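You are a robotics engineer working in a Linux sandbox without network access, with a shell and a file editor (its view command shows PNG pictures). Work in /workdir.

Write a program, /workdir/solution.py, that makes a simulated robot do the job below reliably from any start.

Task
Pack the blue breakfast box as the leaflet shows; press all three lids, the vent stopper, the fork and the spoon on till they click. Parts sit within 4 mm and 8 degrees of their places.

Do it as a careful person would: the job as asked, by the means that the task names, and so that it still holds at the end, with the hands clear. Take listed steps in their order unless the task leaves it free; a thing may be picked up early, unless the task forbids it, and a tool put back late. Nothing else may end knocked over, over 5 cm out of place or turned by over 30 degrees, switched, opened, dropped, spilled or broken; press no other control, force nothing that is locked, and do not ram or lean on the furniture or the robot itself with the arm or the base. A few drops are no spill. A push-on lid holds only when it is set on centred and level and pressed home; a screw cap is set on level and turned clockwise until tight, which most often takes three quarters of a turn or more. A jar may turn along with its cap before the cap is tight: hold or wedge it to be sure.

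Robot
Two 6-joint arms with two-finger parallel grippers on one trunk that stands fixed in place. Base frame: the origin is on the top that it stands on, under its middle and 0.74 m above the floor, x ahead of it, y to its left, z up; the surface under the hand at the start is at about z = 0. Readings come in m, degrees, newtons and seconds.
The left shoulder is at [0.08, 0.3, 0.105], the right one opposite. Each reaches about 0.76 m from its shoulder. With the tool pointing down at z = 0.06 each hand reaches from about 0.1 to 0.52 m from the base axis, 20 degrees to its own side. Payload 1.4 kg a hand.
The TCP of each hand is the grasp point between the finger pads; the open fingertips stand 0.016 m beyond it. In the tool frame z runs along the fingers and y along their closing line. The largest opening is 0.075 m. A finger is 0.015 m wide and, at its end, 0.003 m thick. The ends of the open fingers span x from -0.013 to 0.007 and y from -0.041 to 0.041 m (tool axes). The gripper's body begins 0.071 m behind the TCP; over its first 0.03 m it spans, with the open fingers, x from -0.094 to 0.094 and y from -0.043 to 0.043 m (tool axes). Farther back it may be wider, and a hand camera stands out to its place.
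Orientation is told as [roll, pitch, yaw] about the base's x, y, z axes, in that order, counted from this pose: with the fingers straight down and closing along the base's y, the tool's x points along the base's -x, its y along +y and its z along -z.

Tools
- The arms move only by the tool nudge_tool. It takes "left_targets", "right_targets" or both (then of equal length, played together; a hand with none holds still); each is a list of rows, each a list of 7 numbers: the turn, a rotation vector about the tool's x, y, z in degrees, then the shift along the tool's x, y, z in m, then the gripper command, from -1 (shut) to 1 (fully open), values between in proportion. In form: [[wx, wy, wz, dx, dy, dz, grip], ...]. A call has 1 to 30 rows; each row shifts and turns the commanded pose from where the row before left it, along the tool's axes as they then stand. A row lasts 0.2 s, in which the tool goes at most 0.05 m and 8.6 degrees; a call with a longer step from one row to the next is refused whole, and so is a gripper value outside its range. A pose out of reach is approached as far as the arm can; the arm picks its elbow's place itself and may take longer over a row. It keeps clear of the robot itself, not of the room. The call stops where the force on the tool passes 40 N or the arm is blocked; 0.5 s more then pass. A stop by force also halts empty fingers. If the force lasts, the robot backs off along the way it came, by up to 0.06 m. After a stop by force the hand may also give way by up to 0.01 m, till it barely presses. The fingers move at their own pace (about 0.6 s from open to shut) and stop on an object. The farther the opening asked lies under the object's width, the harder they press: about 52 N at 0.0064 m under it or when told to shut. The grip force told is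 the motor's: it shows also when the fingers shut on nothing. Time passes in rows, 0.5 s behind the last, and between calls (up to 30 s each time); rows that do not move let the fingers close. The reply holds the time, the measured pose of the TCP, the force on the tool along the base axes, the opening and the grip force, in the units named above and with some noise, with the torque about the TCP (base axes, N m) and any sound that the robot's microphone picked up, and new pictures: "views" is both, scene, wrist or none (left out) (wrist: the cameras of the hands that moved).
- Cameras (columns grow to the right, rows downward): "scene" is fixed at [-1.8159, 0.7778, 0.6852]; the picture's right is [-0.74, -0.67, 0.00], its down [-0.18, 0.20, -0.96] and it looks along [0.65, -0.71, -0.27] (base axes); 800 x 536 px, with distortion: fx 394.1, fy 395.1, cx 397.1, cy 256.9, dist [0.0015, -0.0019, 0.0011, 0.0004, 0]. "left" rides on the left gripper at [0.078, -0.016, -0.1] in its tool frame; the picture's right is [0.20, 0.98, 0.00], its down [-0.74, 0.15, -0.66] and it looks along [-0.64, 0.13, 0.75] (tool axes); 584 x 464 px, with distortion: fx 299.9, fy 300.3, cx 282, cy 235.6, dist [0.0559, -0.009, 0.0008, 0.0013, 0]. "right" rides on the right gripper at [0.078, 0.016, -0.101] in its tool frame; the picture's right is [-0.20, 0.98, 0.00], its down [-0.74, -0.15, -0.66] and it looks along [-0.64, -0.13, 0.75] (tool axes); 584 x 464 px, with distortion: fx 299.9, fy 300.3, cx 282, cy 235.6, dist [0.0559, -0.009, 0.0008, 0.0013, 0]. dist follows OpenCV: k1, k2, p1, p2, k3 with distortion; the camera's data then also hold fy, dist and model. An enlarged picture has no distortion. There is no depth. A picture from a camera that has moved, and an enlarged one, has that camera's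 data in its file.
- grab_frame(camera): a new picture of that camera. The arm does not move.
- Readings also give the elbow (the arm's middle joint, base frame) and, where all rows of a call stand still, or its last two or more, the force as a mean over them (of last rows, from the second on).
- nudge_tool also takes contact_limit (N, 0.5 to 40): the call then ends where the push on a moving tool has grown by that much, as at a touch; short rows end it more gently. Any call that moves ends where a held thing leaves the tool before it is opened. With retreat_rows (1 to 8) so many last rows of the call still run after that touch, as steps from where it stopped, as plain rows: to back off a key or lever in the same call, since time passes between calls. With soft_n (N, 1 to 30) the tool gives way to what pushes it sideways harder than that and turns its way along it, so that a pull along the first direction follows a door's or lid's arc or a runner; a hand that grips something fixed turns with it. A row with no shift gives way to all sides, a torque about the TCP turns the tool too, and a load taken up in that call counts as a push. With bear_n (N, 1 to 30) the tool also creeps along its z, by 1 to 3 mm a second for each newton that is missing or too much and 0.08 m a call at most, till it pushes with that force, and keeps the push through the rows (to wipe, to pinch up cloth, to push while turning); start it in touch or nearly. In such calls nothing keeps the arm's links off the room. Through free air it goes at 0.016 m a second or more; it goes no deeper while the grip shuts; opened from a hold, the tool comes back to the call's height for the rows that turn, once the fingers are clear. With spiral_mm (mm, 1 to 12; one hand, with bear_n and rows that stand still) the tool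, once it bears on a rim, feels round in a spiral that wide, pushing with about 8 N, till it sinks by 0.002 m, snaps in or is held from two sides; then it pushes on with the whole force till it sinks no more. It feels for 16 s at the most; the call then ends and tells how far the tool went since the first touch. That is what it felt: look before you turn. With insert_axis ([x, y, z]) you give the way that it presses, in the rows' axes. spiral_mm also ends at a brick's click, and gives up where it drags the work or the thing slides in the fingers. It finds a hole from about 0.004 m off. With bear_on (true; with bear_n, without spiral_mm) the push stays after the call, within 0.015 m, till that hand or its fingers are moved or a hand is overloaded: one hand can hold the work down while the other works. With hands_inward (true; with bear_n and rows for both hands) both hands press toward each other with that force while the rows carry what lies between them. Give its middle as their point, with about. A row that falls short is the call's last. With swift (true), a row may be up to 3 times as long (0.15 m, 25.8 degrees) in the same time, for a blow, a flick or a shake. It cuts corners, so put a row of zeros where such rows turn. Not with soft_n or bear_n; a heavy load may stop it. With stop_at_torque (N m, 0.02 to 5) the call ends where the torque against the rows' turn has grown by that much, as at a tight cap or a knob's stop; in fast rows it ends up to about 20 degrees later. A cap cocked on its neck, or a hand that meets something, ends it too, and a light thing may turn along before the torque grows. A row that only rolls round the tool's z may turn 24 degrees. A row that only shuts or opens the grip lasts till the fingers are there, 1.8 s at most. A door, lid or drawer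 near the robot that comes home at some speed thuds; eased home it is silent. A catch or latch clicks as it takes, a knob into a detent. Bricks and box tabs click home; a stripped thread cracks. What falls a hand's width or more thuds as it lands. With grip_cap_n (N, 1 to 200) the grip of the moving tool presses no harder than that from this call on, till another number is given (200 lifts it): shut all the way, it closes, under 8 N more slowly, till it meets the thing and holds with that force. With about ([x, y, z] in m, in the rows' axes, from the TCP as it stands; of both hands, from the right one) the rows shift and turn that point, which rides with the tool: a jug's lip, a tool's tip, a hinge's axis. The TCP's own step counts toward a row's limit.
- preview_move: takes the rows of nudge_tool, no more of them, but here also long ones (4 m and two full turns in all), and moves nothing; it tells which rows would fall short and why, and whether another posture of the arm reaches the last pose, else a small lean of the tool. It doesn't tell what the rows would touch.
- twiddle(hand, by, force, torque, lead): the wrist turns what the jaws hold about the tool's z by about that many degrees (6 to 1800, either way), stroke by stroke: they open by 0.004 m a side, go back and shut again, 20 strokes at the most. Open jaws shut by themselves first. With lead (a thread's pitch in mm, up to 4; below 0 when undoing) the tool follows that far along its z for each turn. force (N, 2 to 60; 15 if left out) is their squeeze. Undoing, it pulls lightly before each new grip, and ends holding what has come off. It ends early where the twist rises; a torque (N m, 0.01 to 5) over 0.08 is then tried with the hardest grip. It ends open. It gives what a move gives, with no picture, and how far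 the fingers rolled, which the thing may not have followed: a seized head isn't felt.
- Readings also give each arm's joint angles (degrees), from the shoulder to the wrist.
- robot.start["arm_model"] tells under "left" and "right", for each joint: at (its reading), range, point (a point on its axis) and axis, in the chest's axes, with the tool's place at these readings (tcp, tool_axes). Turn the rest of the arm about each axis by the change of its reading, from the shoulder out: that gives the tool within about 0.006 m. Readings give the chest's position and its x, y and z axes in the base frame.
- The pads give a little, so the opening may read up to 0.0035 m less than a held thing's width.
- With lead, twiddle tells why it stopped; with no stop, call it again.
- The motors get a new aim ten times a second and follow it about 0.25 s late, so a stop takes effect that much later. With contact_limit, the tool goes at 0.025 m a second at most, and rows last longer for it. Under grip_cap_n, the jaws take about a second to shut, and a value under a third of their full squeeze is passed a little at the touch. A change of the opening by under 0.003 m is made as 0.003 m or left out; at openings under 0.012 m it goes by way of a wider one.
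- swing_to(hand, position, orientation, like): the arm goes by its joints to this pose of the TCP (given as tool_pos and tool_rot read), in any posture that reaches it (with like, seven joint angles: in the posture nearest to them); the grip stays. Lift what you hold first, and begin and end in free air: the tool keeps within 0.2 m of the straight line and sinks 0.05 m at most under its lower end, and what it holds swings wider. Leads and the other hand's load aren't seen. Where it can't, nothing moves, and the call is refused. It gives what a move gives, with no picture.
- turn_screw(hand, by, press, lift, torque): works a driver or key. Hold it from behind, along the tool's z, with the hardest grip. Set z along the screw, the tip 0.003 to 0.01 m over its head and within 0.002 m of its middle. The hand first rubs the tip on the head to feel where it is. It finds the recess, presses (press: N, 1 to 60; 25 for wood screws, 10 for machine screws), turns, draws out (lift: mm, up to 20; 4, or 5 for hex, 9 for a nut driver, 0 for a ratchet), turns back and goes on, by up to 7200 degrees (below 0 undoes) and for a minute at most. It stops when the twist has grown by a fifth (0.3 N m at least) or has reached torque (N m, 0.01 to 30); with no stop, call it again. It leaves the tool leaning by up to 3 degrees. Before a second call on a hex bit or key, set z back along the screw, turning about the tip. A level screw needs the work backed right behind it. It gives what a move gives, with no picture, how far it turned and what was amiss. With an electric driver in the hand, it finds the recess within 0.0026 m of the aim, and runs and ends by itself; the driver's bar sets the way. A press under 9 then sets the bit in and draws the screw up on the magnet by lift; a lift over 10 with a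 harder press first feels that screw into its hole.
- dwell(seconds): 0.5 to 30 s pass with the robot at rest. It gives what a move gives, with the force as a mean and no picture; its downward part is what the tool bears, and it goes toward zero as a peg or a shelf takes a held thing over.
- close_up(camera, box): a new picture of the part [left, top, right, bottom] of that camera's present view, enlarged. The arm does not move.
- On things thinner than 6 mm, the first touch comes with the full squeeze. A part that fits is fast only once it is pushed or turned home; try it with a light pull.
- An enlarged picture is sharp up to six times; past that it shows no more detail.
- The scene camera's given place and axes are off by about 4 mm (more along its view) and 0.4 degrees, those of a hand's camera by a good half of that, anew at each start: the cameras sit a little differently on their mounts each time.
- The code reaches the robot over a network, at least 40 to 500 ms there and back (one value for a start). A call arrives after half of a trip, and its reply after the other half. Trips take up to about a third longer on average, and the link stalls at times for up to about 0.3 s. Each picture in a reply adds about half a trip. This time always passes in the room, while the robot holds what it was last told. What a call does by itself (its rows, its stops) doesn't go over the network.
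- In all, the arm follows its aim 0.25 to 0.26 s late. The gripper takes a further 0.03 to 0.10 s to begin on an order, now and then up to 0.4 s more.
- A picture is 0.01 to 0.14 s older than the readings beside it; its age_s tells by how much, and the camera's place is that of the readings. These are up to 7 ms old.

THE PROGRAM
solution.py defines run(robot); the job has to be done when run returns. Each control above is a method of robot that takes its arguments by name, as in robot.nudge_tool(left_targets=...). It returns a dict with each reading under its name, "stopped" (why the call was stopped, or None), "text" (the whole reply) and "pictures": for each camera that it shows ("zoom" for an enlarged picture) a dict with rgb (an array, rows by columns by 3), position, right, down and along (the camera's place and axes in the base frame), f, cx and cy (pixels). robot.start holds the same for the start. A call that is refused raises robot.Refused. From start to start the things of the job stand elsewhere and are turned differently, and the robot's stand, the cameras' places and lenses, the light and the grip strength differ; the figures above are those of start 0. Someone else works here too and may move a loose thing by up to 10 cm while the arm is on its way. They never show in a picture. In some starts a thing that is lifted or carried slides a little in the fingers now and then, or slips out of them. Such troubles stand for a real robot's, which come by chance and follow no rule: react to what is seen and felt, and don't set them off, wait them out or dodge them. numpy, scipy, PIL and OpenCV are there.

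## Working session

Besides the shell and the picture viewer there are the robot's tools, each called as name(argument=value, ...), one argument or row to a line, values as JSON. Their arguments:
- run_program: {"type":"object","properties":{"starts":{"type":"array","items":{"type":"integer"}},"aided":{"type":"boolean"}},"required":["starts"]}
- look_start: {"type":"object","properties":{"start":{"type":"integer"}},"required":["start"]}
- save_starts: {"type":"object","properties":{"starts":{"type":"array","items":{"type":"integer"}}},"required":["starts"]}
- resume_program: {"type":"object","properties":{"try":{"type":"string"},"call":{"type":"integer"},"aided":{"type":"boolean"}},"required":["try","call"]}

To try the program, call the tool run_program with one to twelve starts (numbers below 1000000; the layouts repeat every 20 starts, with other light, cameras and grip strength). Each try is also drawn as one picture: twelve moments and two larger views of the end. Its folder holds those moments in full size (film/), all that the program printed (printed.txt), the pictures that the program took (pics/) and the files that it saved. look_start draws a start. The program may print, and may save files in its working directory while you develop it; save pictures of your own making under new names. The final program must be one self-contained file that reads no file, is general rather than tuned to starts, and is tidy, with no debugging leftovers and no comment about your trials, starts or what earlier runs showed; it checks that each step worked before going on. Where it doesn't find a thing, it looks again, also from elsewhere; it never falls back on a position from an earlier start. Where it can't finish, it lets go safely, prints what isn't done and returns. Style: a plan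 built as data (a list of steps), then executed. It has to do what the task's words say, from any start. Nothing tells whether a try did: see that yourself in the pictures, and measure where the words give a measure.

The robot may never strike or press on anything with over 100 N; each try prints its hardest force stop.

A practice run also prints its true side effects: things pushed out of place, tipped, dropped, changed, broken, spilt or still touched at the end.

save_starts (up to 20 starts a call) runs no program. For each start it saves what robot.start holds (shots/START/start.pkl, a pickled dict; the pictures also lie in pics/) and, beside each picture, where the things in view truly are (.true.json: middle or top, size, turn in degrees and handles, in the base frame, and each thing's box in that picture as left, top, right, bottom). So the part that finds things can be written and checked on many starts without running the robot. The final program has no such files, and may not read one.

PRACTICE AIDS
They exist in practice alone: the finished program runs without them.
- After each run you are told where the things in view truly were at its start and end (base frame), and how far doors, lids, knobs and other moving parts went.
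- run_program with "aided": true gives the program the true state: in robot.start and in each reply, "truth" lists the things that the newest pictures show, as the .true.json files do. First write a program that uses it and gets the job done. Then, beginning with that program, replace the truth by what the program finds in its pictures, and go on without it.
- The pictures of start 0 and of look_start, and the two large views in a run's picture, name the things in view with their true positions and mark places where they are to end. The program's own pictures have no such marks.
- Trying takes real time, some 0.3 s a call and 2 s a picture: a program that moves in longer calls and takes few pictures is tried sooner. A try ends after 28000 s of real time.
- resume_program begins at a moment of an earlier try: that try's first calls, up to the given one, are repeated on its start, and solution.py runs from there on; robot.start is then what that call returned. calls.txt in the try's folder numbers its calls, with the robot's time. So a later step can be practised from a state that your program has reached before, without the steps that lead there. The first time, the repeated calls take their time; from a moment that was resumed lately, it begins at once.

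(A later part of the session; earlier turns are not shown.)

```bash
cd /workdir && cat src/i_holds.py src/k_plan.py
```

```text
# ---------------------------------------------------------- choosing a hold

PITCHES = np.radians([0, -10, 10, -20, 20, -30, 30, -40, 40, -45, 45, -50, 50])
ROUND = np.arange(24) * 15 * DEG
HOVER, PLAY, ASIDE = 60 * MM, 3 * MM, 10 * MM
RELAY, STEEP = 1.5, 0.57
OUTLINE = np.vstack([PALM.skin(40 * MM), BRACKET.corners[:8]])
PROFILE = np.vstack([OUTLINE, np.unique(FINGERS[0].corners * [1, 0, 1], axis=0)])


@dataclass
class Carry:
    """How an arm takes a part somewhere: the part's pose when gripped, the tool's pose on it, and its pose after.

    Close to the robot, the shutting fingers may first draw the part aside to where it is gripped.
    If they meet it aslant, it turns to lie flat between them; in_hand is its pose in the tool's frame after that.
    """
    cost: float
    arm: Arm
    start: np.ndarray
    hold: np.ndarray
    in_hand: np.ndarray
    width: float
    seat: np.ndarray
    relay: bool


@cache
def holds(kind, tipped, boxed):
    """The poses of the tool on a part, as it picks and as it carries it, with the width and the cost of each."""
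    found = []
    slants = [(roll * DEG, 0) for roll in kind.rolls] + [(np.sign(y) * 12 * DEG, y * MM) for y in kind.wedges * boxed]
    for rest, grips in list(zip(kind.rests, kind.grips.values()))[:None if tipped else 1]:
        for (rank, grip), flip, pitch, (roll, wedge) in product(enumerate(grips), (0, HALF), PITCHES, slants):
            tip, line, width = grip
            low_corner = shift(np.clip(pitch / (20 * DEG), -1, 1) * 4 * MM, 0, -16 * MM)
            deeper = shift(z=-abs(np.sin(roll)) * width * MM / 2)
            tips = inverse(rest) @ shift(*np.array(tip) * MM) @ deeper @ spin(2, line * DEG + flip) @ DOWN
            cost = 0.1 * (rank > 0) + 2 * (rank > 2) + abs(roll) / (4 * DEG) + abs(wedge) / (2 * MM)
            found.append((*(tips @ T @ spin(1, pitch) @ low_corner for T in (shift(y=wedge) @ spin(0, roll), shift())),
                          (width + 25 * abs(roll)) * MM, cost))
    return [np.array(column) for column in zip(*found)]


def alike(kind, T):
    """The poses that are as good as T."""
    return T @ spin(2, np.arange(0, WHOLE - 0.01, kind.period) if kind.period else ROUND)


def way_out(T, tool):
    """The steepest way up along those sides of a part at T that the fingers shut on, for a unit of height."""
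    across = unit(tool[:3, 1] - (tool[:3, 1] @ T[:3, 2]) * T[:3, 2])
    return (UP - across[2] * across) / (1 - across[2] ** 2)


def reach_cost(arm, tools, rise):
    """The cost of coming down on each tool pose from rise above; inf where the joints can't."""
    cost = np.full(tools.shape[:-2], np.inf)
    steep = (tools[..., 2, 2] < -STEEP) & (np.abs(tools[..., 2, 1]) < 0.45)
    tools = tools[steep]
    low, high, hover = (arm.margin(arm.model.joints(shift(z=z) @ tools)) for z in (0, rise, HOVER))
    margin, (shoulder, pole) = np.minimum(low, high), arm.berth(tools)
    awkward = ((np.arccos(np.clip(-tools[:, 2, 2], -1, 1)) / (25 * DEG)) ** 2 + 0.6 * ramp(tools[:, 2, 0], 0, -0.5)
               + 2 * ramp(margin, 12 * DEG, 0) ** 2 + (hover < 3 * DEG)
               + 3 * ramp(shoulder, 0.18, 0.135) ** 2 + 2 * ramp(pole, 0.16, 0.13))
    cost[steep] = np.where((margin > 3 * DEG) & (shoulder > 0.12), awkward, np.inf)
    return cost


def strain(arm, tools, openings, rise, shapes):
    """The cost of reaching each tool pose, and of the little room that the hand has there."""
    flat, openings = tools.reshape(-1, 4, 4), np.broadcast_to(openings, tools.shape[:-2]).ravel()
    _, first, back = np.unique(flat.reshape(-1, 16).round(4) + 0.0, axis=0, return_index=True, return_inverse=True)
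    cost = reach_cost(arm, flat[first], rise)
    able = np.flatnonzero(np.isfinite(cost))
    for some in np.array_split(able, len(able) // 40 + 1) if len(able) else ():
        skin = arm.skin(arm.model.joints(flat[first[some]]), openings[first[some]])
        on_the_way = np.hstack([skin[:, 2 * len(FINGER_SKIN):] + z * MM * UP for z in (6, 13, 22, 35)])
        room = np.minimum(gaps(skin, shapes, 8 * MM), gaps(on_the_way, shapes, 12 * MM) - 4 * MM)
        cost[some] += np.where(room > 0, 3 * ramp(room, 4 * MM, 0) ** 2 + 0.4 * ramp(room, 8 * MM, 4 * MM), np.inf)
    return cost[back].reshape(tools.shape[:-2])


@dataclass
class Site:
    """A place of a part: its alike poses, the tool's poses on them, and their costs, by arm, pose and hold."""
    ways: np.ndarray
    tools: np.ndarray
    costs: np.ndarray

    @cached_property
    def asked(self):
        """The holds about which the robot has been asked."""
        return np.zeros(self.costs.shape, bool)

    @property
    def least(self):
        return self.costs.min(1)


class Planner:
    """Finds the best next carry of a part: to one of its goals, or else to a spot on the way there.

    A spot serves to change the arm or the hold, or to stand up a part that lies on its side.
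    """

    def __init__(self, world, arms, thing, goals, rise):
        self.world, self.arms, self.thing = world, arms, thing
        self.tipped, self.boxed = thing.kind.rest_of(thing.pose) > 0, bool(world.over_box(thing.middle, 0))
        self.picks, self.holds, self.widths, self.ranks = holds(thing.kind, self.tipped, self.boxed)
        self.holder = next((arm for arm in arms if arm.held), None)
        if self.holder:
            self.picks = self.holds = np.vstack([self.holds, [inverse(self.holder.in_hand)]])
            self.widths, self.ranks = np.r_[self.widths, self.holder.gripped], np.r_[self.ranks, 0]
        self.start = self.in_hand() if self.holder else self.at_rest()
        self.goal = self.site(goals, self.holds, (-0.75 if thing.kind.soft else 0.5) * MM, rise, world.shapes(thing))
        upward = self.goal.tools[..., 2, :3]
        self.goal.costs += np.where(upward[..., 0] < -0.55, np.inf, 6 * ramp(upward[..., 2], -0.82, -0.7))

    def site(self, ways, holds, play, rise, shapes, extra=0.0):
        tools = ways[:, None] @ holds
        extra = extra + self.ranks + 4 * (headroom(self.world.clutter * CLUTTER, apply(tools, OUTLINE)) < 0)
        costs = [strain(arm, tools, self.widths + 2 * play, rise, shapes) + extra for arm in self.arms]
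        return Site(ways, tools, np.array(costs))

    def in_hand(self):
        """The site of a part that is held, with no hold but the present one."""
        costs = np.full((len(self.arms), 1, len(self.holds)), np.inf)
        costs[self.arms.index(self.holder), 0, -1] = 0
        return Site(self.thing.pose[None], self.thing.pose @ self.holds[None], costs)

    def at_rest(self):
        """The site where the part lies; holds that would catch another thing between the fingers are ruled out."""
        thing, world = self.thing, self.world
        ways = alike(thing.kind, thing.pose)
        cramped = not self.boxed and self.arms[0].cramped(shift(*thing.middle) @ DOWN)
        asides = np.repeat([0, ASIDE, -ASIDE] if cramped and thing.kind.stable else [0], len(ways))
        ways = np.resize(ways, (len(asides), 4, 4)) @ np.array([shift(y=aside) for aside in asides])
        asides = np.abs(asides[:, None])
        play, rise = (MM, HOVER) if self.boxed else (PLAY, HOVER / 2)
        shapes = world.shapes(thing) if thing.kind.soft else world.shapes()
        site = self.site(ways, self.picks, asides + play, rise, shapes, asides / ASIDE)
        jaws = np.array([block((-5 * MM, 5 * MM), np.linspace(-0.5, 0.5, 25) * w, (0, 15 * MM)) for w in self.widths])
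        jaws = apply(site.tools, jaws)
        caught = gaps(np.concatenate(jaws), world.screens(thing, thing.parent), 1 * MM, table=False) < 0
        site.costs[:, caught.reshape(jaws.shape[:2])] = np.inf
        return site

    def avoid(self, carry):
        """Makes picks like that of a failed carry cost more."""
        apart = inverse(carry.start @ carry.hold) @ self.start.tools
        angles = np.arccos(np.clip((np.trace(apart, axis1=2, axis2=3) - 2) / 2, -1, 1))
        near = norm(apart[..., :3, 3]) < 0.05
        self.start.costs[self.arms.index(carry.arm)] += 2.5 * ramp(angles, 90 * DEG, 0) * near

    def spread(self, first, spots):
        """The cost of getting from a site to each spot, by way of others; all are given by the costs of their holds."""
        held = first
        for _ in range(1 + 2 * self.tipped):
            there = (spots + held).min((1, 2)) + RELAY
            held = np.minimum(first, (spots + there[:, None, None]).min(0))
        return there

    def detour(self, T):
        """The cost of how far a spot lies out of the way."""
        start, goal, spot = self.thing.pose[:2, 3], self.goal.ways[0, :2, 3], T[..., :2, 3]
        return norm(spot - start) + norm(spot - goal) - norm(goal - start)

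    def spots(self):
        """The most promising sites for setting the part down."""
        thing, kind, relief = self.thing, self.thing.kind, self.world.relief(self.thing)
        poses, rough = [], []
        for rest in range(len(kind.rests) if self.tipped and not kind.period else 1):
            free = self.world.spots(thing, kind.rests[rest])
            free = free[np.argsort(norm(free[:, :2, 3] - self.goal.ways[0, :2, 3]))[:600 + 1200 * self.tipped]]
            poses.append(free[np.random.default_rng(0).permutation(len(free))[:150]])
            tools = np.array([alike(kind, T)[::1 if kind.period else 2] for T in poses[-1]])[:, :, None] @ self.holds
            down = tools[..., 2, 2] < -STEEP
            tools[down] *= (headroom(relief, apply(tools[down], PROFILE)) > 0.5 * MM)[:, None, None]
            extra = self.ranks + self.detour(poses[-1])[:, None]
            rough.append(np.stack([reach_cost(arm, tools, HOVER).min(1) + extra for arm in self.arms], axis=1))
        through = sum(self.spread(end.least, np.vstack(rough)) for end in (self.start, self.goal))
        chosen = [some[i] for some, costs in zip(poses, np.split(through, np.cumsum([len(p) for p in poses])))
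                  for i in np.argsort(costs)[:6] if np.isfinite(costs[i])]
        shapes = self.world.shapes(thing)
        return [self.site(alike(kind, T), self.holds, PLAY, HOVER, shapes, self.detour(T)) for T in chosen]

    def choose(self, tightness, direct=True):
        """The best carry whose two ends the robot allows, if there is one."""
        ends, spots = [self.goal] * direct, None
        while True:
            first, last = self.start.least, self.goal.least
            handy = (first + last).min() < first.min() + last.min() + 2 * RELAY
            if spots is None and not (direct and handy) and not self.thing.parent and self.thing.kind.stable:
                spots = self.spots()
                ends += spots
            if not ends:
                return None
            onward = np.r_[[0] * direct, self.spread(last, np.array([s.least for s in spots])) if spots else []]
            totals = np.array([first + end.least + cost for end, cost in zip(ends, onward)])
            if not np.isfinite(totals.min()):
                return None
            end, arm, hold = np.unravel_index(totals.argmin(), totals.shape)
            poses = []
            for site in (self.start, ends[end]):
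                way = site.costs[arm, :, hold].argmin()
                if not (site is self.start and self.holder or site.asked[arm, way, hold]):
                    tool = site.tools[way, hold]
                    same = (np.abs(site.tools - tool) < [0.1, 0.1, 0.1, 6 * MM]).all((2, 3))
                    site.costs[arm][same & ~site.asked[arm]] += tightness(self.arms[arm], tool)
                    site.asked[arm] |= same
                    break
                poses.append(site.ways[way])
            else:
                return Carry(totals.min(), self.arms[arm], poses[0], self.picks[hold], inverse(self.holds[hold]),
                             self.widths[hold], poses[1], ends[end] is not self.goal)


# ---------------------------------------------------------------------- plan

@dataclass
class Step:
    """Seats a part in another; the seat is x, y, z in mm and a turn in degrees.

    clear, meet: how far above its seat it is clear of everything, and first meets what takes it, in mm.
    play: how far aside it may be seen afterwards, in mm.
    loose: whether it can be shifted about afterwards.
    """
    part: str
    into: str
    seat: tuple
    clear: float
    meet: float
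    play: float
    loose: bool = False
    clicks: bool = False

    @property
    def pose(self):
        return shift(*np.array(self.seat[:3]) * MM) @ spin(2, self.seat[3] * DEG)


THINGS = [
    ('leaflet', 'leaflet', 'white'), ('one board', 'board', 'grey'), ('other board', 'board', 'grey'),
    ('box', 'box', 'blue'), ('box lid', 'box lid', 'pale'),
    ('long divider', 'long divider', 'pale'), ('short divider', 'short divider', 'pale'),
    ('first sandwich', 'sandwich', 'toast'), ('second sandwich', 'sandwich', 'toast'),
    ('red pot', 'pot', 'red'), ('red pot lid', 'pot lid', 'red'),
    ('green pot', 'pot', 'green'), ('green pot lid', 'pot lid', 'green'),
    ('stopper', 'stopper', 'orange'), ('fork', 'fork', 'orange'), ('spoon', 'spoon', 'orange'),
]

FILLING = [
    Step('long divider', 'box', (20.1, 0, 4, 0), 52, 50, 3.5),
    Step('short divider', 'box', (57.5, 0, 4, 90), 52, 50, 3.5),
    Step('red pot', 'box', (58, -30.5, 4, 0), 52, 0, 2.9, loose=True),
    Step('green pot', 'box', (58, 30.5, 4, 0), 52, 0, 2.9, loose=True),
    Step('red pot lid', 'red pot', (0, 0, 28, 0), 25, 8, 2.3, loose=True, clicks=True),
    Step('green pot lid', 'green pot', (0, 0, 28, 0), 25, 8, 2.3, loose=True, clicks=True),
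    Step('first sandwich', 'box', (-37.5, -27, 5, 0), 51, 0, 2.5, loose=True),
    Step('second sandwich', 'box', (-37.5, 27, 5, 0), 51, 0, 2.5, loose=True),
]
# A step whose part is already in only checks it, and shifts it back if need be.
LAST_LOOK = [replace(step, play=3) for step in FILLING[4:7]]
CLOSING = [
    Step('box lid', 'box', (0, 0, 48.3, 0), 15, 9, 5, clicks=True),
    Step('stopper', 'box lid', (74, 0, 6, 0), 25, 5, 5, clicks=True),
    Step('fork', 'box lid', (0, -43, 15, 0), 20, 7, 5, clicks=True),
    Step('spoon', 'box lid', (0, 43, 15, 0), 20, 7, 5, clicks=True),
]
PLAN = FILLING + LAST_LOOK + CLOSING


def run(robot):
    """Executes the plan, and tells what is left of it if it has to stop."""
    packer, left = Packer(robot), list(PLAN)
    try:
        packer.survey()
        while left:
            packer.do(left[0])
            left.pop(0)
    except (DeadEnd, Setback, robot.Refused) as reason:
        parts = [step.part for step in left if step is left[0] or not packer.world[step.part].parent]
        print(f'Stopped, as {reason}. Not done:', ', '.join(dict.fromkeys(parts)))
    packer.finish()
```

```bash
cd /workdir && cat src/j_skills.py
```

```text
# -------------------------------------------------------------------- skills

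SURVEY = np.radians([(8, 16, 83, 79, -33, 97), (7, -33, 125, 79, -36, 90), (-30, -24, 127, 75, -36, 87),
                     (-86, -48, 129, 73, -40, 91), (-25, -45, 127, 69, 36, -98), (-14, 6, 80, 79, 39, -93),
                     (22, -6, 87, 80, 36, -85), (108, -47, 128, 66, 36, -100)])
QUARTERS = block((0.15, 0.4), (0.05, 0.45), [0.02])
PARK = np.radians([65, -3, 85, 84, 0, 0])
TRIALS = [(0, 0, 15), (0, 8, 8), (0, -8, 8), *product((0, 3, -3), (0, 3, -3), [3])]


def note(*words):
    pass


def corners(shape, T):
    return apply(T, block(*zip(shape.low, shape.high)))


def stray(shape, T, seat):
    """How far a part at T is off its seat: the most that any of its corners is aside, and its height."""
    turned = inverse(seat) @ T
    off = corners(shape, turned) - corners(shape, np.eye(4)) if shape.radius > 0.035 else turned[None, :3, 3]
    return norm(off[:, :2]).max(), off[:, 2].mean()


class Packer:
    """Carries out the steps with both arms."""

    def __init__(self, robot):
        self.arms = [Arm(robot, hand) for hand in MIRROR]
        self.world = World(THINGS)

    def other(self, arm):
        return self.arms[arm is self.arms[0]]

    def obstacles(self, arm):
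        return self.world.shapes(arm.held) + self.other(arm).shapes()

    def travel(self, arm, q, alone=True):
        """Moves an arm to a posture, as a rule after parking the other one."""
        if arm.margin(q) < -10 * DEG:
            raise Setback('a pose is out of reach')
        if alone:
            self.park(self.other(arm))
        if np.abs(q - arm.q).max() > 1 * DEG:
            stopped = arm.follow(arm.route(q, self.obstacles(arm)))
            if stopped:
                arm.rise(HOVER / 2)
                raise Setback(stopped)
        if alone and norm(arm.tool[:3, 3] - arm.model.tool(q)[:3, 3]) > 25 * MM:
            raise Setback('the arm fell short')

    def park(self, arm):
        if np.abs(PARK * MIRROR[arm.hand] - arm.q).max() > 5 * DEG:
            self.travel(arm, PARK * MIRROR[arm.hand], alone=False)

    def survey(self):
        """Looks over the table with each arm, calibrates the arms, and finds the things."""
        sets = []
        for arm in self.arms:
            sets.append([])
            for q in SURVEY * MIRROR[arm.hand]:
                arm.follow(np.linspace(arm.q, q, int(np.abs(q - arm.q).max() / 0.1) + 2)[1:])
                sets[-1].append(arm.look())
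        calibrate(sets)
        self.world.fixtures = [(POLE, self.arms[0].model.foot)] + [
            (FOOT, arm.model.foot @ shift(*arm.model.chain.base[:2])) for arm in self.arms]
        self.world.survey(sum(sets, []))

    def vantages(self, arm, point, slant, distance, avoid=(), demerit=None):
        """Up to three postures, best first, in which the camera sees the point at about this slant and distance."""
        q, cameras = arm.stances
        away = cameras[:, :3, 3] - point
        local = -np.einsum('nji,nj->ni', cameras[:, :3, :3], away)
        aside = norm((local[:, :2] / local[:, 2:].clip(1e-3) - [0, -0.42]) / [0.3, 0.17])
        cost = (aside ** 4 + ((np.arccos(unit(away)[:, 2]) - slant) / (12 * DEG)) ** 2
                + (3 * np.log(norm(away) / distance)) ** 2 + 0.5 * np.abs(q - arm.q).max(1))
        other = self.other(arm).shapes() + list(avoid)
        middles = [apply(T, shape.middle)[0] for shape, T in other]
        cost += 12 * ramp(cdist(cameras[:, :3, 3], middles).min(1), 0.28, 0.15)
        best = np.argsort(cost)[:200 if demerit else 60]
        room = np.minimum(gaps(arm.skin(q[best], OPEN), self.world.shapes(), 0.05) + 0.03,
                          gaps(arm.skin(q[best], OPEN), other, 0.08, table=False))
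        found = []
        for _, i in sorted((cost[i] + 40 * (0.08 - gap) + (demerit(cameras[i, :3, 3]) if demerit else 0), i)
                           for i, gap in zip(best, room) if gap > 0.05):
            if len(found) < 3 and all(norm(away[i] - away[j]) > 0.1 for j in found):
                found.append(i)
        return list(q[found])

    def guess(self, thing, slack=3.0):
        tilted = thing.kind.tilts(thing.pose).min() > 2 * DEG and not thing.parent
        colour = self.world.tint(thing, thing.pose)
        return Guess(thing.kind.shape, colour, thing.pose, doubt(4 if tilted else 0.3, slack, slack, 1))

    def accept(self, thing, guess):
        """Takes a measured pose over if the fit was good; gives its match, or else 0."""
        note('sight', thing.name, twist(shift(*-thing.middle) @ guess.pose @ inverse(thing.pose) @ shift(*thing.middle)), guess)
        good = merit(guess) > 0.3 and (guess.match > 0.55 or guess.shape.radius < 0.1)
        if good and thing.kind.shape.radius > 0.1:
            self.world.move(thing, guess.pose)
        elif good:
            thing.pose = guess.pose
        return good * guess.match

    def sight(self, thing, views, slacks=(3, 10)):
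        """Measures a thing near where it should be, farther out if it fits badly there; gives 0 if it is not there."""
        guesses = []
        for slack in slacks:
            if not guesses or guesses[-1].match < 0.92:
                guesses.append(self.guess(thing, slack))
                fit(views, guesses[-1:], self.world.screens(thing), min(slack + 2, thing.kind.reach) * MM)
        return self.accept(thing, max(guesses, key=lambda guess: merit(guess) + 0.03 * (guess is guesses[0])))

    def examine(self, thing):
        """Looks at a part closely from several sides, to tell how it lies; tells whether it is there."""
        arm = min((arm for arm in self.arms if not arm.held), key=lambda arm: arm.reach_to(thing.middle))
        arm.opening, views, screens = OPEN, [], self.world.screens(thing)

        def demerit(eye):
            hidden = any(shape.hides_at(T, eye, thing.middle, 5 * MM)[0] for shape, T in screens)
            return 10 * hidden + sum(8 * (unit(eye - thing.middle) @ unit(v.eye - thing.middle)) ** 6 for v in views)

        for _ in range(3):
            for q in self.vantages(arm, thing.middle, 45 * DEG, 0.22, demerit=demerit)[:1]:
                self.travel(arm, q)
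                views.append(arm.look(corners(thing.kind.shape, thing.pose)))
        guess = self.world.orient(thing, views)
        if merit(guess) > 0.35:
            thing.pose, thing.doubtful = self.world.way_round(thing, guess.pose, views), False
        return not thing.doubtful

    def find(self, thing):
        """Looks for a thing that is not where it was, from more and more places."""
        note('find', thing.name)
        views, refuted = [], []
        last = np.r_[(0.3, 0) if thing.pose is None else thing.middle[:2], 0.02]
        arms = sorted((arm for arm in self.arms if not arm.held), key=lambda arm: arm.reach_to(last))
        rounds = [(arms[0], last)] + [(arm, None) for arm in arms]
        rounds += [(arm, point * [1, MIRROR[arm.hand][0], 1]) for arm in arms for point in QUARTERS]
        for arm, point in rounds:
            arm.opening = OPEN
            for q in SURVEY * MIRROR[arm.hand] if point is None else self.vantages(arm, point, 20 * DEG, 0.3):
                self.travel(arm, q)
                views.append(arm.look())
                before, alone = thing.pose, len(self.world.family(thing)) == 1
                while len(views) > 1 and self.world.search([thing], views, refuted):
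                    note('found', thing.pose[:3, 3] * 1000, lean_of(thing.pose) / DEG)
                    thing.doubtful = alone and thing.kind.portable
                    if not thing.doubtful or self.examine(thing):
                        thing.lost = False
                        return
                    refuted.append(thing.middle)
                    thing.pose = before
        raise DeadEnd(f'the {thing.name} is not to be seen')

    def tightness(self, arm, T):
        """Asks the robot about a tool pose that is close to its own body."""
        if not arm.cramped(T):
            return 0
        self.park(self.other(arm))
        return arm.tightness(T)

    def plan(self, thing, goals, rise, failed, direct=True):
        """The next carry of a part, unlike those that failed; unless direct, it ends on a free spot."""
        planner = Planner(self.world, self.arms, thing, goals, rise)
        for carry in failed:
            planner.avoid(carry)
        carry = planner.choose(self.tightness, direct)
        note('carry', thing.name, carry and (carry.arm.hand, round(float(carry.cost), 1), 'relay' * carry.relay, *(int(np.arccos(-(T @ carry.hold)[2, 2]) / DEG + 0.5) for T in (carry.start, carry.seat @ inverse(carry.hold @ carry.in_hand)))))
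        return carry

    def pick(self, carry, thing):
        """Closes in on a part, sighting it on the way, and grips it."""
        arm, box = carry.arm, self.world['box']
        marks = [thing.parent.base] if thing.parent else [thing]
        if not thing.parent and self.world.over_box(thing.middle) and not self.world['box lid'].parent:
            marks.insert(0, box)
        aside, tool = carry.start[:3, 3] - thing.pose[:3, 3], carry.start @ carry.hold
        arm.opening, thing.pose = OPEN, shift(*-aside) @ carry.start
        top = max(apply(t.pose, t.kind.shape.corners)[:, 2].max() for t in [thing] + marks)
        clear = top - (tool @ TIPS)[2, 3] + 10 * MM
        self.travel(arm, arm.model.joints(arm.above(tool, max(HOVER * ramp(tool[2, 0], -0.8, -0.4), clear + 15 * MM))))
        for low in (False, True):
            view = arm.look()
            for mark in marks:
                if not self.sight(mark, [view]):
                    arm.rise(HOVER * low)
                    mark.lost = True
                    raise Setback(f'the {mark.name} is not where it was')
            tool = shift(*aside) @ thing.pose @ carry.hold
            way = way_out(thing.pose, tool)
            arm.opening = arm.roomiest(tool, carry.width + 2 * norm(aside), self.world.shapes(thing))
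            if not low:
                arm.plumb(shift(*clear * way) @ tool, 8 * MM, grip_cap_n=thing.kind.squeeze)
        left = arm.lower(tool, clear - 6 * MM, way=way)
        note('down', left * 1000, twist(inverse(tool) @ arm.tool), aside * 1000)
        if left > 4 * MM:
            arm.rise(HOVER)
            raise Setback(f'the fingers did not get round the {thing.name}')
        if not arm.clasp(thing.kind, tool, carry.width):
            arm.grip(max(arm.reading('width') + 5 * MM, carry.width + 2 * PLAY))
            arm.rise(HOVER)
            thing.lost, thing.parent = True, None
            raise Setback(f'the {thing.name} is not in the hand')
        self.world.take(thing)
        arm.held, arm.in_hand, arm.gripped = thing, carry.in_hand.copy(), carry.width
        arm.in_hand[[0, 2], 3] = (inverse(arm.tool) @ thing.pose)[[0, 2], 3]

    def let_go(self, arm, rise):
        thing, arm.held = arm.held, None
        thing.pose = arm.tool @ arm.in_hand
        arm.grip(arm.roomiest(arm.tool, arm.gripped, self.world.shapes(thing)))
        arm.rise(rise)

    def post_watcher(self, arm, T):
        """Puts the other hand's camera where it sees the held part from a new side, with the tool at T."""
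        watcher, shape = self.other(arm), arm.held.kind.shape
        points = apply(T @ arm.in_hand, shape.points[::1 + len(shape.points) // 60])
        middle, hand = points.mean(0), hand_shapes(T, arm.gripped) + [(BRACKET, T)]
        own = unit((T @ arm.model.mount)[:3, 3] - middle)

        def demerit(eye):
            hidden = np.any([part.hides_at(at, eye, points, 3 * MM * (part is PALM)) for part, at in hand], axis=0)
            return 8 * hidden.mean() + 4 * (unit(eye - middle) @ own).clip(0) ** 4

        slant = (40 if shape is BOX_LID else 55) * DEG
        for q in self.vantages(watcher, middle, slant, 0.38, arm.shapes(arm.model.joints(T)), demerit)[:1]:
            watcher.opening = OPEN
            self.travel(watcher, q, alone=False)
            return watcher

    def watch(self, watcher, mark, *others):
        """The watcher's view, set right by a mark whose pose is known; None if the mark does not show."""
        holder = self.other(watcher)
        view = watcher.look(np.vstack([corners(t.kind.shape, t.pose) for t in (mark, *others)]))
        view.load = [(shape, T) for shape, T in holder.shapes() if shape is not holder.held.kind.shape]
        fits = []
        for x, y, reach in TRIALS:
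            if all(guess.match < 0.85 for guess, _ in fits):
                guess, moved = self.guess(mark, 0.1), copy(view)
                guess.doubt /= 5
                moved.place(view.camera @ shift(x * MM, y * MM))
                fit([moved], [guess], self.world.screens(mark), reach * MM, [moved])
                fits.append((guess, moved))
        guess, moved = max(fits, key=lambda pair: merit(pair[0]))
        note('watcher', mark.name, twist(shift(*-mark.middle) @ moved.camera @ inverse(view.camera) @ shift(*mark.middle)), *[g for g, _ in fits])
        return moved if guess.match > 0.55 and merit(guess) > 0.4 else None

    def peek(self, arm, base, watcher):
        """Draws the held part away for a moment; gives the pose of what it hid, as seen from the watcher."""
        q = arm.q
        self.travel(arm, arm.lifted(q, 0.7), alone=False)
        view = watcher and self.watch(watcher, base)
        base.lost = not view
        if base.lost:
            raise Setback(f'the {base.name} is not where it was')
        self.travel(arm, q, alone=False)
        return inverse(view.camera) @ base.pose

    def measure_held(self, arm, views, others, free):
        """Fits the held part, along with other guesses; unless free, it is taken to sit in the hand as it did."""
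        thing, tool = arm.held, views[0].tool
        screens = [(shape, T) for shape, T in self.world.screens(thing) if all(shape is not g.shape for g in others)]
        shape = sandwich(round(arm.reading('width') / MM + 0.5)) if thing.kind.shape is SANDWICH else thing.kind.shape
        sway = thing.kind.sway * DEG
        firm = np.r_[0.5 * DEG, 0.3 * sway, 0.5 * DEG, 2 * MM, 0.7 * MM, 1.5 * MM]
        held = Guess(shape, self.world.tint(thing, thing.pose), tool @ arm.in_hand, firm if free else firm / 5, tool)
        fit(views, others + [held], screens, (5 if free else 3) * MM, views[1:])
        note('held', thing.name, twist(inverse(tool) @ held.pose @ inverse(arm.in_hand)), held)
        if free and held.match < 0.85:
            unsure = np.r_[0.7 * DEG, sway, 0.7 * DEG, 6 * MM, 0.7 * MM, 6 * MM]
            slides = [Guess(shape, held.colour, tool @ shift(z=z * MM) @ spin(1, angle) @ arm.in_hand, unsure, tool)
                      for z, angle in product((3, 10), (-sway, 0, sway))]
            for slid in slides:
                fit(views, [slid], screens + [(g.shape, g.pose) for g in others], 6 * MM)
            held = max([held] + slides, key=lambda guess: merit(guess) + 0.1 * (guess is held))
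            note('slid?', twist(inverse(tool) @ held.pose @ inverse(arm.in_hand)), held)
        if merit(held) > 0.35:
            thing.pose, arm.in_hand = held.pose, inverse(tool) @ held.pose

    def line_up(self, arm, parent, watcher, hidden, free):
        """Measures the held part and what it goes to, with both cameras; tells whether that is still there.

        hidden is the pose from peek, if the part hides what it goes to.
        """
        thing, base, views = arm.held, parent.base, [arm.look()]
        if hidden is None:
            self.sight(base, views)
            views += filter(None, [watcher and self.watch(watcher, base, thing)])
            fixed = self.guess(base)
            self.measure_held(arm, views, [fixed], free)
            base.lost = not self.accept(base, fixed)
        else:
            self.measure_held(arm, views, [], free)
            views += filter(None, [self.watch(watcher, thing)])
            if len(views) > 1:
                self.measure_held(arm, views, [], False)
                self.world.move(base, views[1].camera @ hidden)
        if free and parent is not base and not base.lost:
            self.sight(parent, views, [1])
            note('onto', ('truth', parent, parent.pose, self.world['box']))
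        note('at', ('truth', thing, thing.pose, self.world['box']))
        return not base.lost

    def put(self, carry, step):
        """Lowers the held part into its seat, presses it home if it clicks, and lets go; tells whether it went in."""
        arm, thing, parent = carry.arm, carry.arm.held, self.world[step.into]
        clear, meet, seat = step.clear * MM, step.meet * MM, inverse(parent.pose) @ carry.seat

        def above(height=0):
            return shift(z=height) @ parent.pose @ seat @ inverse(arm.in_hand)

        def look(free):
            if not self.line_up(arm, parent, watcher, hidden, free):
                arm.rise(clear + 30 * MM - arm.height_over(above()))
                raise Setback(f'the {parent.base.name} is not where it was')

        self.travel(arm, arm.model.joints(above(clear + 15 * MM)))
        watcher = self.post_watcher(arm, above(meet))
        arm.grip(arm.opening)
        arm.snapped = False
        for _ in range(3):
            hidden = self.peek(arm, parent, watcher) if thing.kind.shape is BOX_LID else None
            look(True)
            arm.lower(above(meet + 9 * MM), clear - meet - 6 * MM)
            look(meet > 0)
            arm.lower(above(), meet + 6 * MM, meet + 3 * MM)
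            self.line_up(arm, parent, watcher, hidden, False)
            parent.base.lost = False
            aside, high = stray(thing.kind.shape, thing.pose, parent.pose @ seat)
            note('down', aside * 1000, high * 1000, arm.height_over(above()) * 1000)
            if step.clicks and not arm.snapped and aside < 2.5 * MM and high < meet + 2.5 * MM:
                arm.press()
                note('pressed', arm.snapped, twist(inverse(above()) @ arm.tool))
            if arm.snapped if step.clicks else aside < 4 * MM and high < 3.5 * MM:
                self.let_go(arm, clear + 10 * MM)
                thing.join(parent, step.pose)
                return True
            arm.rise(clear + 15 * MM - high)
        return False

    def set_down(self, carry):
        """Lays the held part on a free spot."""
        arm, thing = carry.arm, carry.arm.held
        self.travel(arm, arm.model.joints(arm.above(carry.seat @ inverse(arm.in_hand), HOVER * 0.75)))
        arm.lower(carry.seat @ inverse(arm.in_hand), 5 * MM)
        self.let_go(arm, HOVER)
        thing.pose, thing.doubtful = carry.seat, lean_of(carry.start) > 30 * DEG

    def inspect(self, thing):
        """Looks down on a part that was put in, until it matches well; gives the seat nearest to it."""
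        base, sightings = thing.base, []
        arm = min(self.arms, key=lambda arm: arm.reach_to(thing.middle) + norm(arm.tool[:3, 3] - thing.middle) / 4)
        self.park(self.other(arm))
        arm.opening = OPEN
        for q in self.vantages(arm, thing.middle, 5 * DEG, 0.23):
            self.travel(arm, q)
            views = [arm.look()]
            if not self.sight(base, views):
                continue
            if base is thing:
                return thing.pose
            seat = min(alike(thing.kind, base.pose @ thing.seat), key=lambda T: norm(rotvec(inverse(T) @ thing.pose)))
            thing.pose = shift(*(thing.pose - seat)[:2, 3]) @ seat
            if match := self.sight(thing, views):
                note('seated', twist(inverse(seat) @ thing.pose), ('truth', thing, thing.pose, self.world['box']))
                sightings.append((match, inverse(base.pose) @ thing.pose, inverse(base.pose) @ seat))
                if match > 0.85:
                    break
        if not sightings:
            thing.lost, thing.parent = True, None
            raise Setback(f'the {thing.name} is not in its place')
        thing.pose, seat = base.pose @ max(sightings, key=lambda sighting: sighting[0])[1:]
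        return seat

    def adjust(self, thing, seat, failed):
        """Takes a part that is a little off its seat and shifts it there; tells whether there was room for that."""
        carry = self.plan(thing, alike(thing.kind, seat), HOVER, failed)
        if not carry:
            return False
        arm, parent = carry.arm, thing.parent
        offset = inverse(thing.pose) @ seat
        offset = shift(*offset[:2, 3]) @ spin(2, yaw_of(offset) * bool(thing.kind.period))
        offset = inverse(carry.start) @ thing.pose @ offset @ inverse(thing.pose) @ carry.start
        self.pick(carry, thing)
        goal = thing.pose @ offset @ inverse(arm.in_hand)
        arm.rise(4 * MM)
        arm.lower(goal, 2.5 * MM)
        self.let_go(arm, HOVER)
        thing.parent = parent
        return True

    def in_place(self, step, failed):
        """Whether a part that was put in is where it belongs; if not, it is shifted there."""
        thing = self.world[step.part]
        seat = self.inspect(thing)
        off = twist(inverse(seat) @ thing.pose)
        aside, askew = norm(off[3:5]), abs(off[2]) * bool(thing.kind.period)
        if aside < step.play * MM and askew < 4 * DEG:
            return True
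        if not step.loose:
            thing.parent = None
        elif not self.adjust(thing, seat, failed):
            if aside < 4 * MM and askew < 8 * DEG:
                return True
            raise DeadEnd(f'there is no room to shift the {thing.name}')
        return False

    def do(self, step):
        """Carries out a step, trying again after setbacks."""
        thing, parent = self.world[step.part], self.world[step.into]
        failed, refused, stuck = [], False, False
        for _ in range(16):
            carry = None
            try:
                for other in self.world.things.values():
                    if other.lost:
                        self.find(other)
                held = any(arm.held for arm in self.arms)
                goals, rise = alike(thing.kind, parent.pose @ step.pose), (step.clear + 15) * MM
                aside, high = min(stray(thing.kind.shape, thing.pose, goal) for goal in goals)
                if step.loose and not step.clicks and not held and aside < 10 * MM and abs(high) < 3 * MM:
                    thing.join(parent, step.pose)
                if thing.parent:
                    if self.in_place(step, failed):
                        return
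                    continue
                if thing.doubtful and not held and not self.examine(thing):
                    thing.lost = True
                    continue
                carry = refused and held and self.plan(thing, goals, rise, failed, direct=False)
                carry = carry or self.plan(thing, goals, rise, failed)
                if not carry and (held or stuck):
                    raise DeadEnd(f'no hand can take the {thing.name} to its place')
                if not carry:
                    thing.lost = stuck = True
                    continue
                if not held:
                    self.pick(carry, thing)
                    if thing.kind.soft:
                        carry.arm.rise(14 * MM, 0.7 * MM)
                    carry.arm.rise(HOVER - 14 * MM * thing.kind.soft)
                if carry.relay:
                    self.set_down(carry)
                    thing.doubtful |= refused
                refused = not carry.relay and not self.put(carry, step)
            except Setback as setback:
                note('setback', setback)
                if carry and not thing.lost and not carry.arm.held:
                    failed.append(carry)
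        raise DeadEnd(f'the {thing.name} does not go into its place')

    def finish(self):
        """Lays down what a hand still holds, and takes the hands away."""
        for arm in sorted(self.arms, key=lambda arm: not arm.held):
            try:
                if arm.held:
                    carry = self.plan(arm.held, arm.held.pose[None], HOVER, [], False)
                    if carry:
                        self.set_down(carry)
                    else:
                        arm.lower(shift(z=-arm.height_over(np.eye(4))) @ arm.tool)
                        self.let_go(arm, HOVER)
                self.park(arm)
            except Setback as setback:
                print(f'The {arm.hand} arm could not be put away: {setback}.')
```

```bash
cd /workdir && awk 'length>120{print FILENAME": "FNR": "length}' solution.py; grep -n "open(\|truth\|pickle\|print(" solution.py; python -m py_compile solution.py && cp solution.py dev/standalone_150.py
```

```text
315:        """How far points lie outside; less than the truth near corners."""
888:def footprint(shape, T, corner=CORNER, size=CELLS):
914:        inside = footprint(shape, spin(2, yaw), -size * CELL, (2 * size + 1,) * 2)
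997:        return sum((footprint(*item) for item in self.shapes() if item[0] is BOARD), np.zeros_like(self.table)) > 0
1009:        unknown = self.table * (1 - self.bare) * (sum(footprint(*item) for item in self.shapes()) == 0)
1054:                    votes *= 1 - cv2.dilate(footprint(other.kind.shape, other.pose), np.ones((5, 5)))
1106:        known = [footprint(shape, T) * apply(T, shape.corners)[:, 2].max() for shape, T in self.shapes(thing)]
1113:        free = sum(footprint(*item) for item in self.shapes(thing) if item[0] is not BOARD) == 0
1116:            room = cv2.dilate(footprint(shape, T, -size * CELL, (2 * size + 1,) * 2), np.ones((9, 9))).astype(np.uint8)
2076:                print(f'The {arm.hand} arm could not be put away: {setback}.')
2144:        print(f'Stopped, as {reason}. Not done:', ', '.join(dict.fromkeys(parts)))
```

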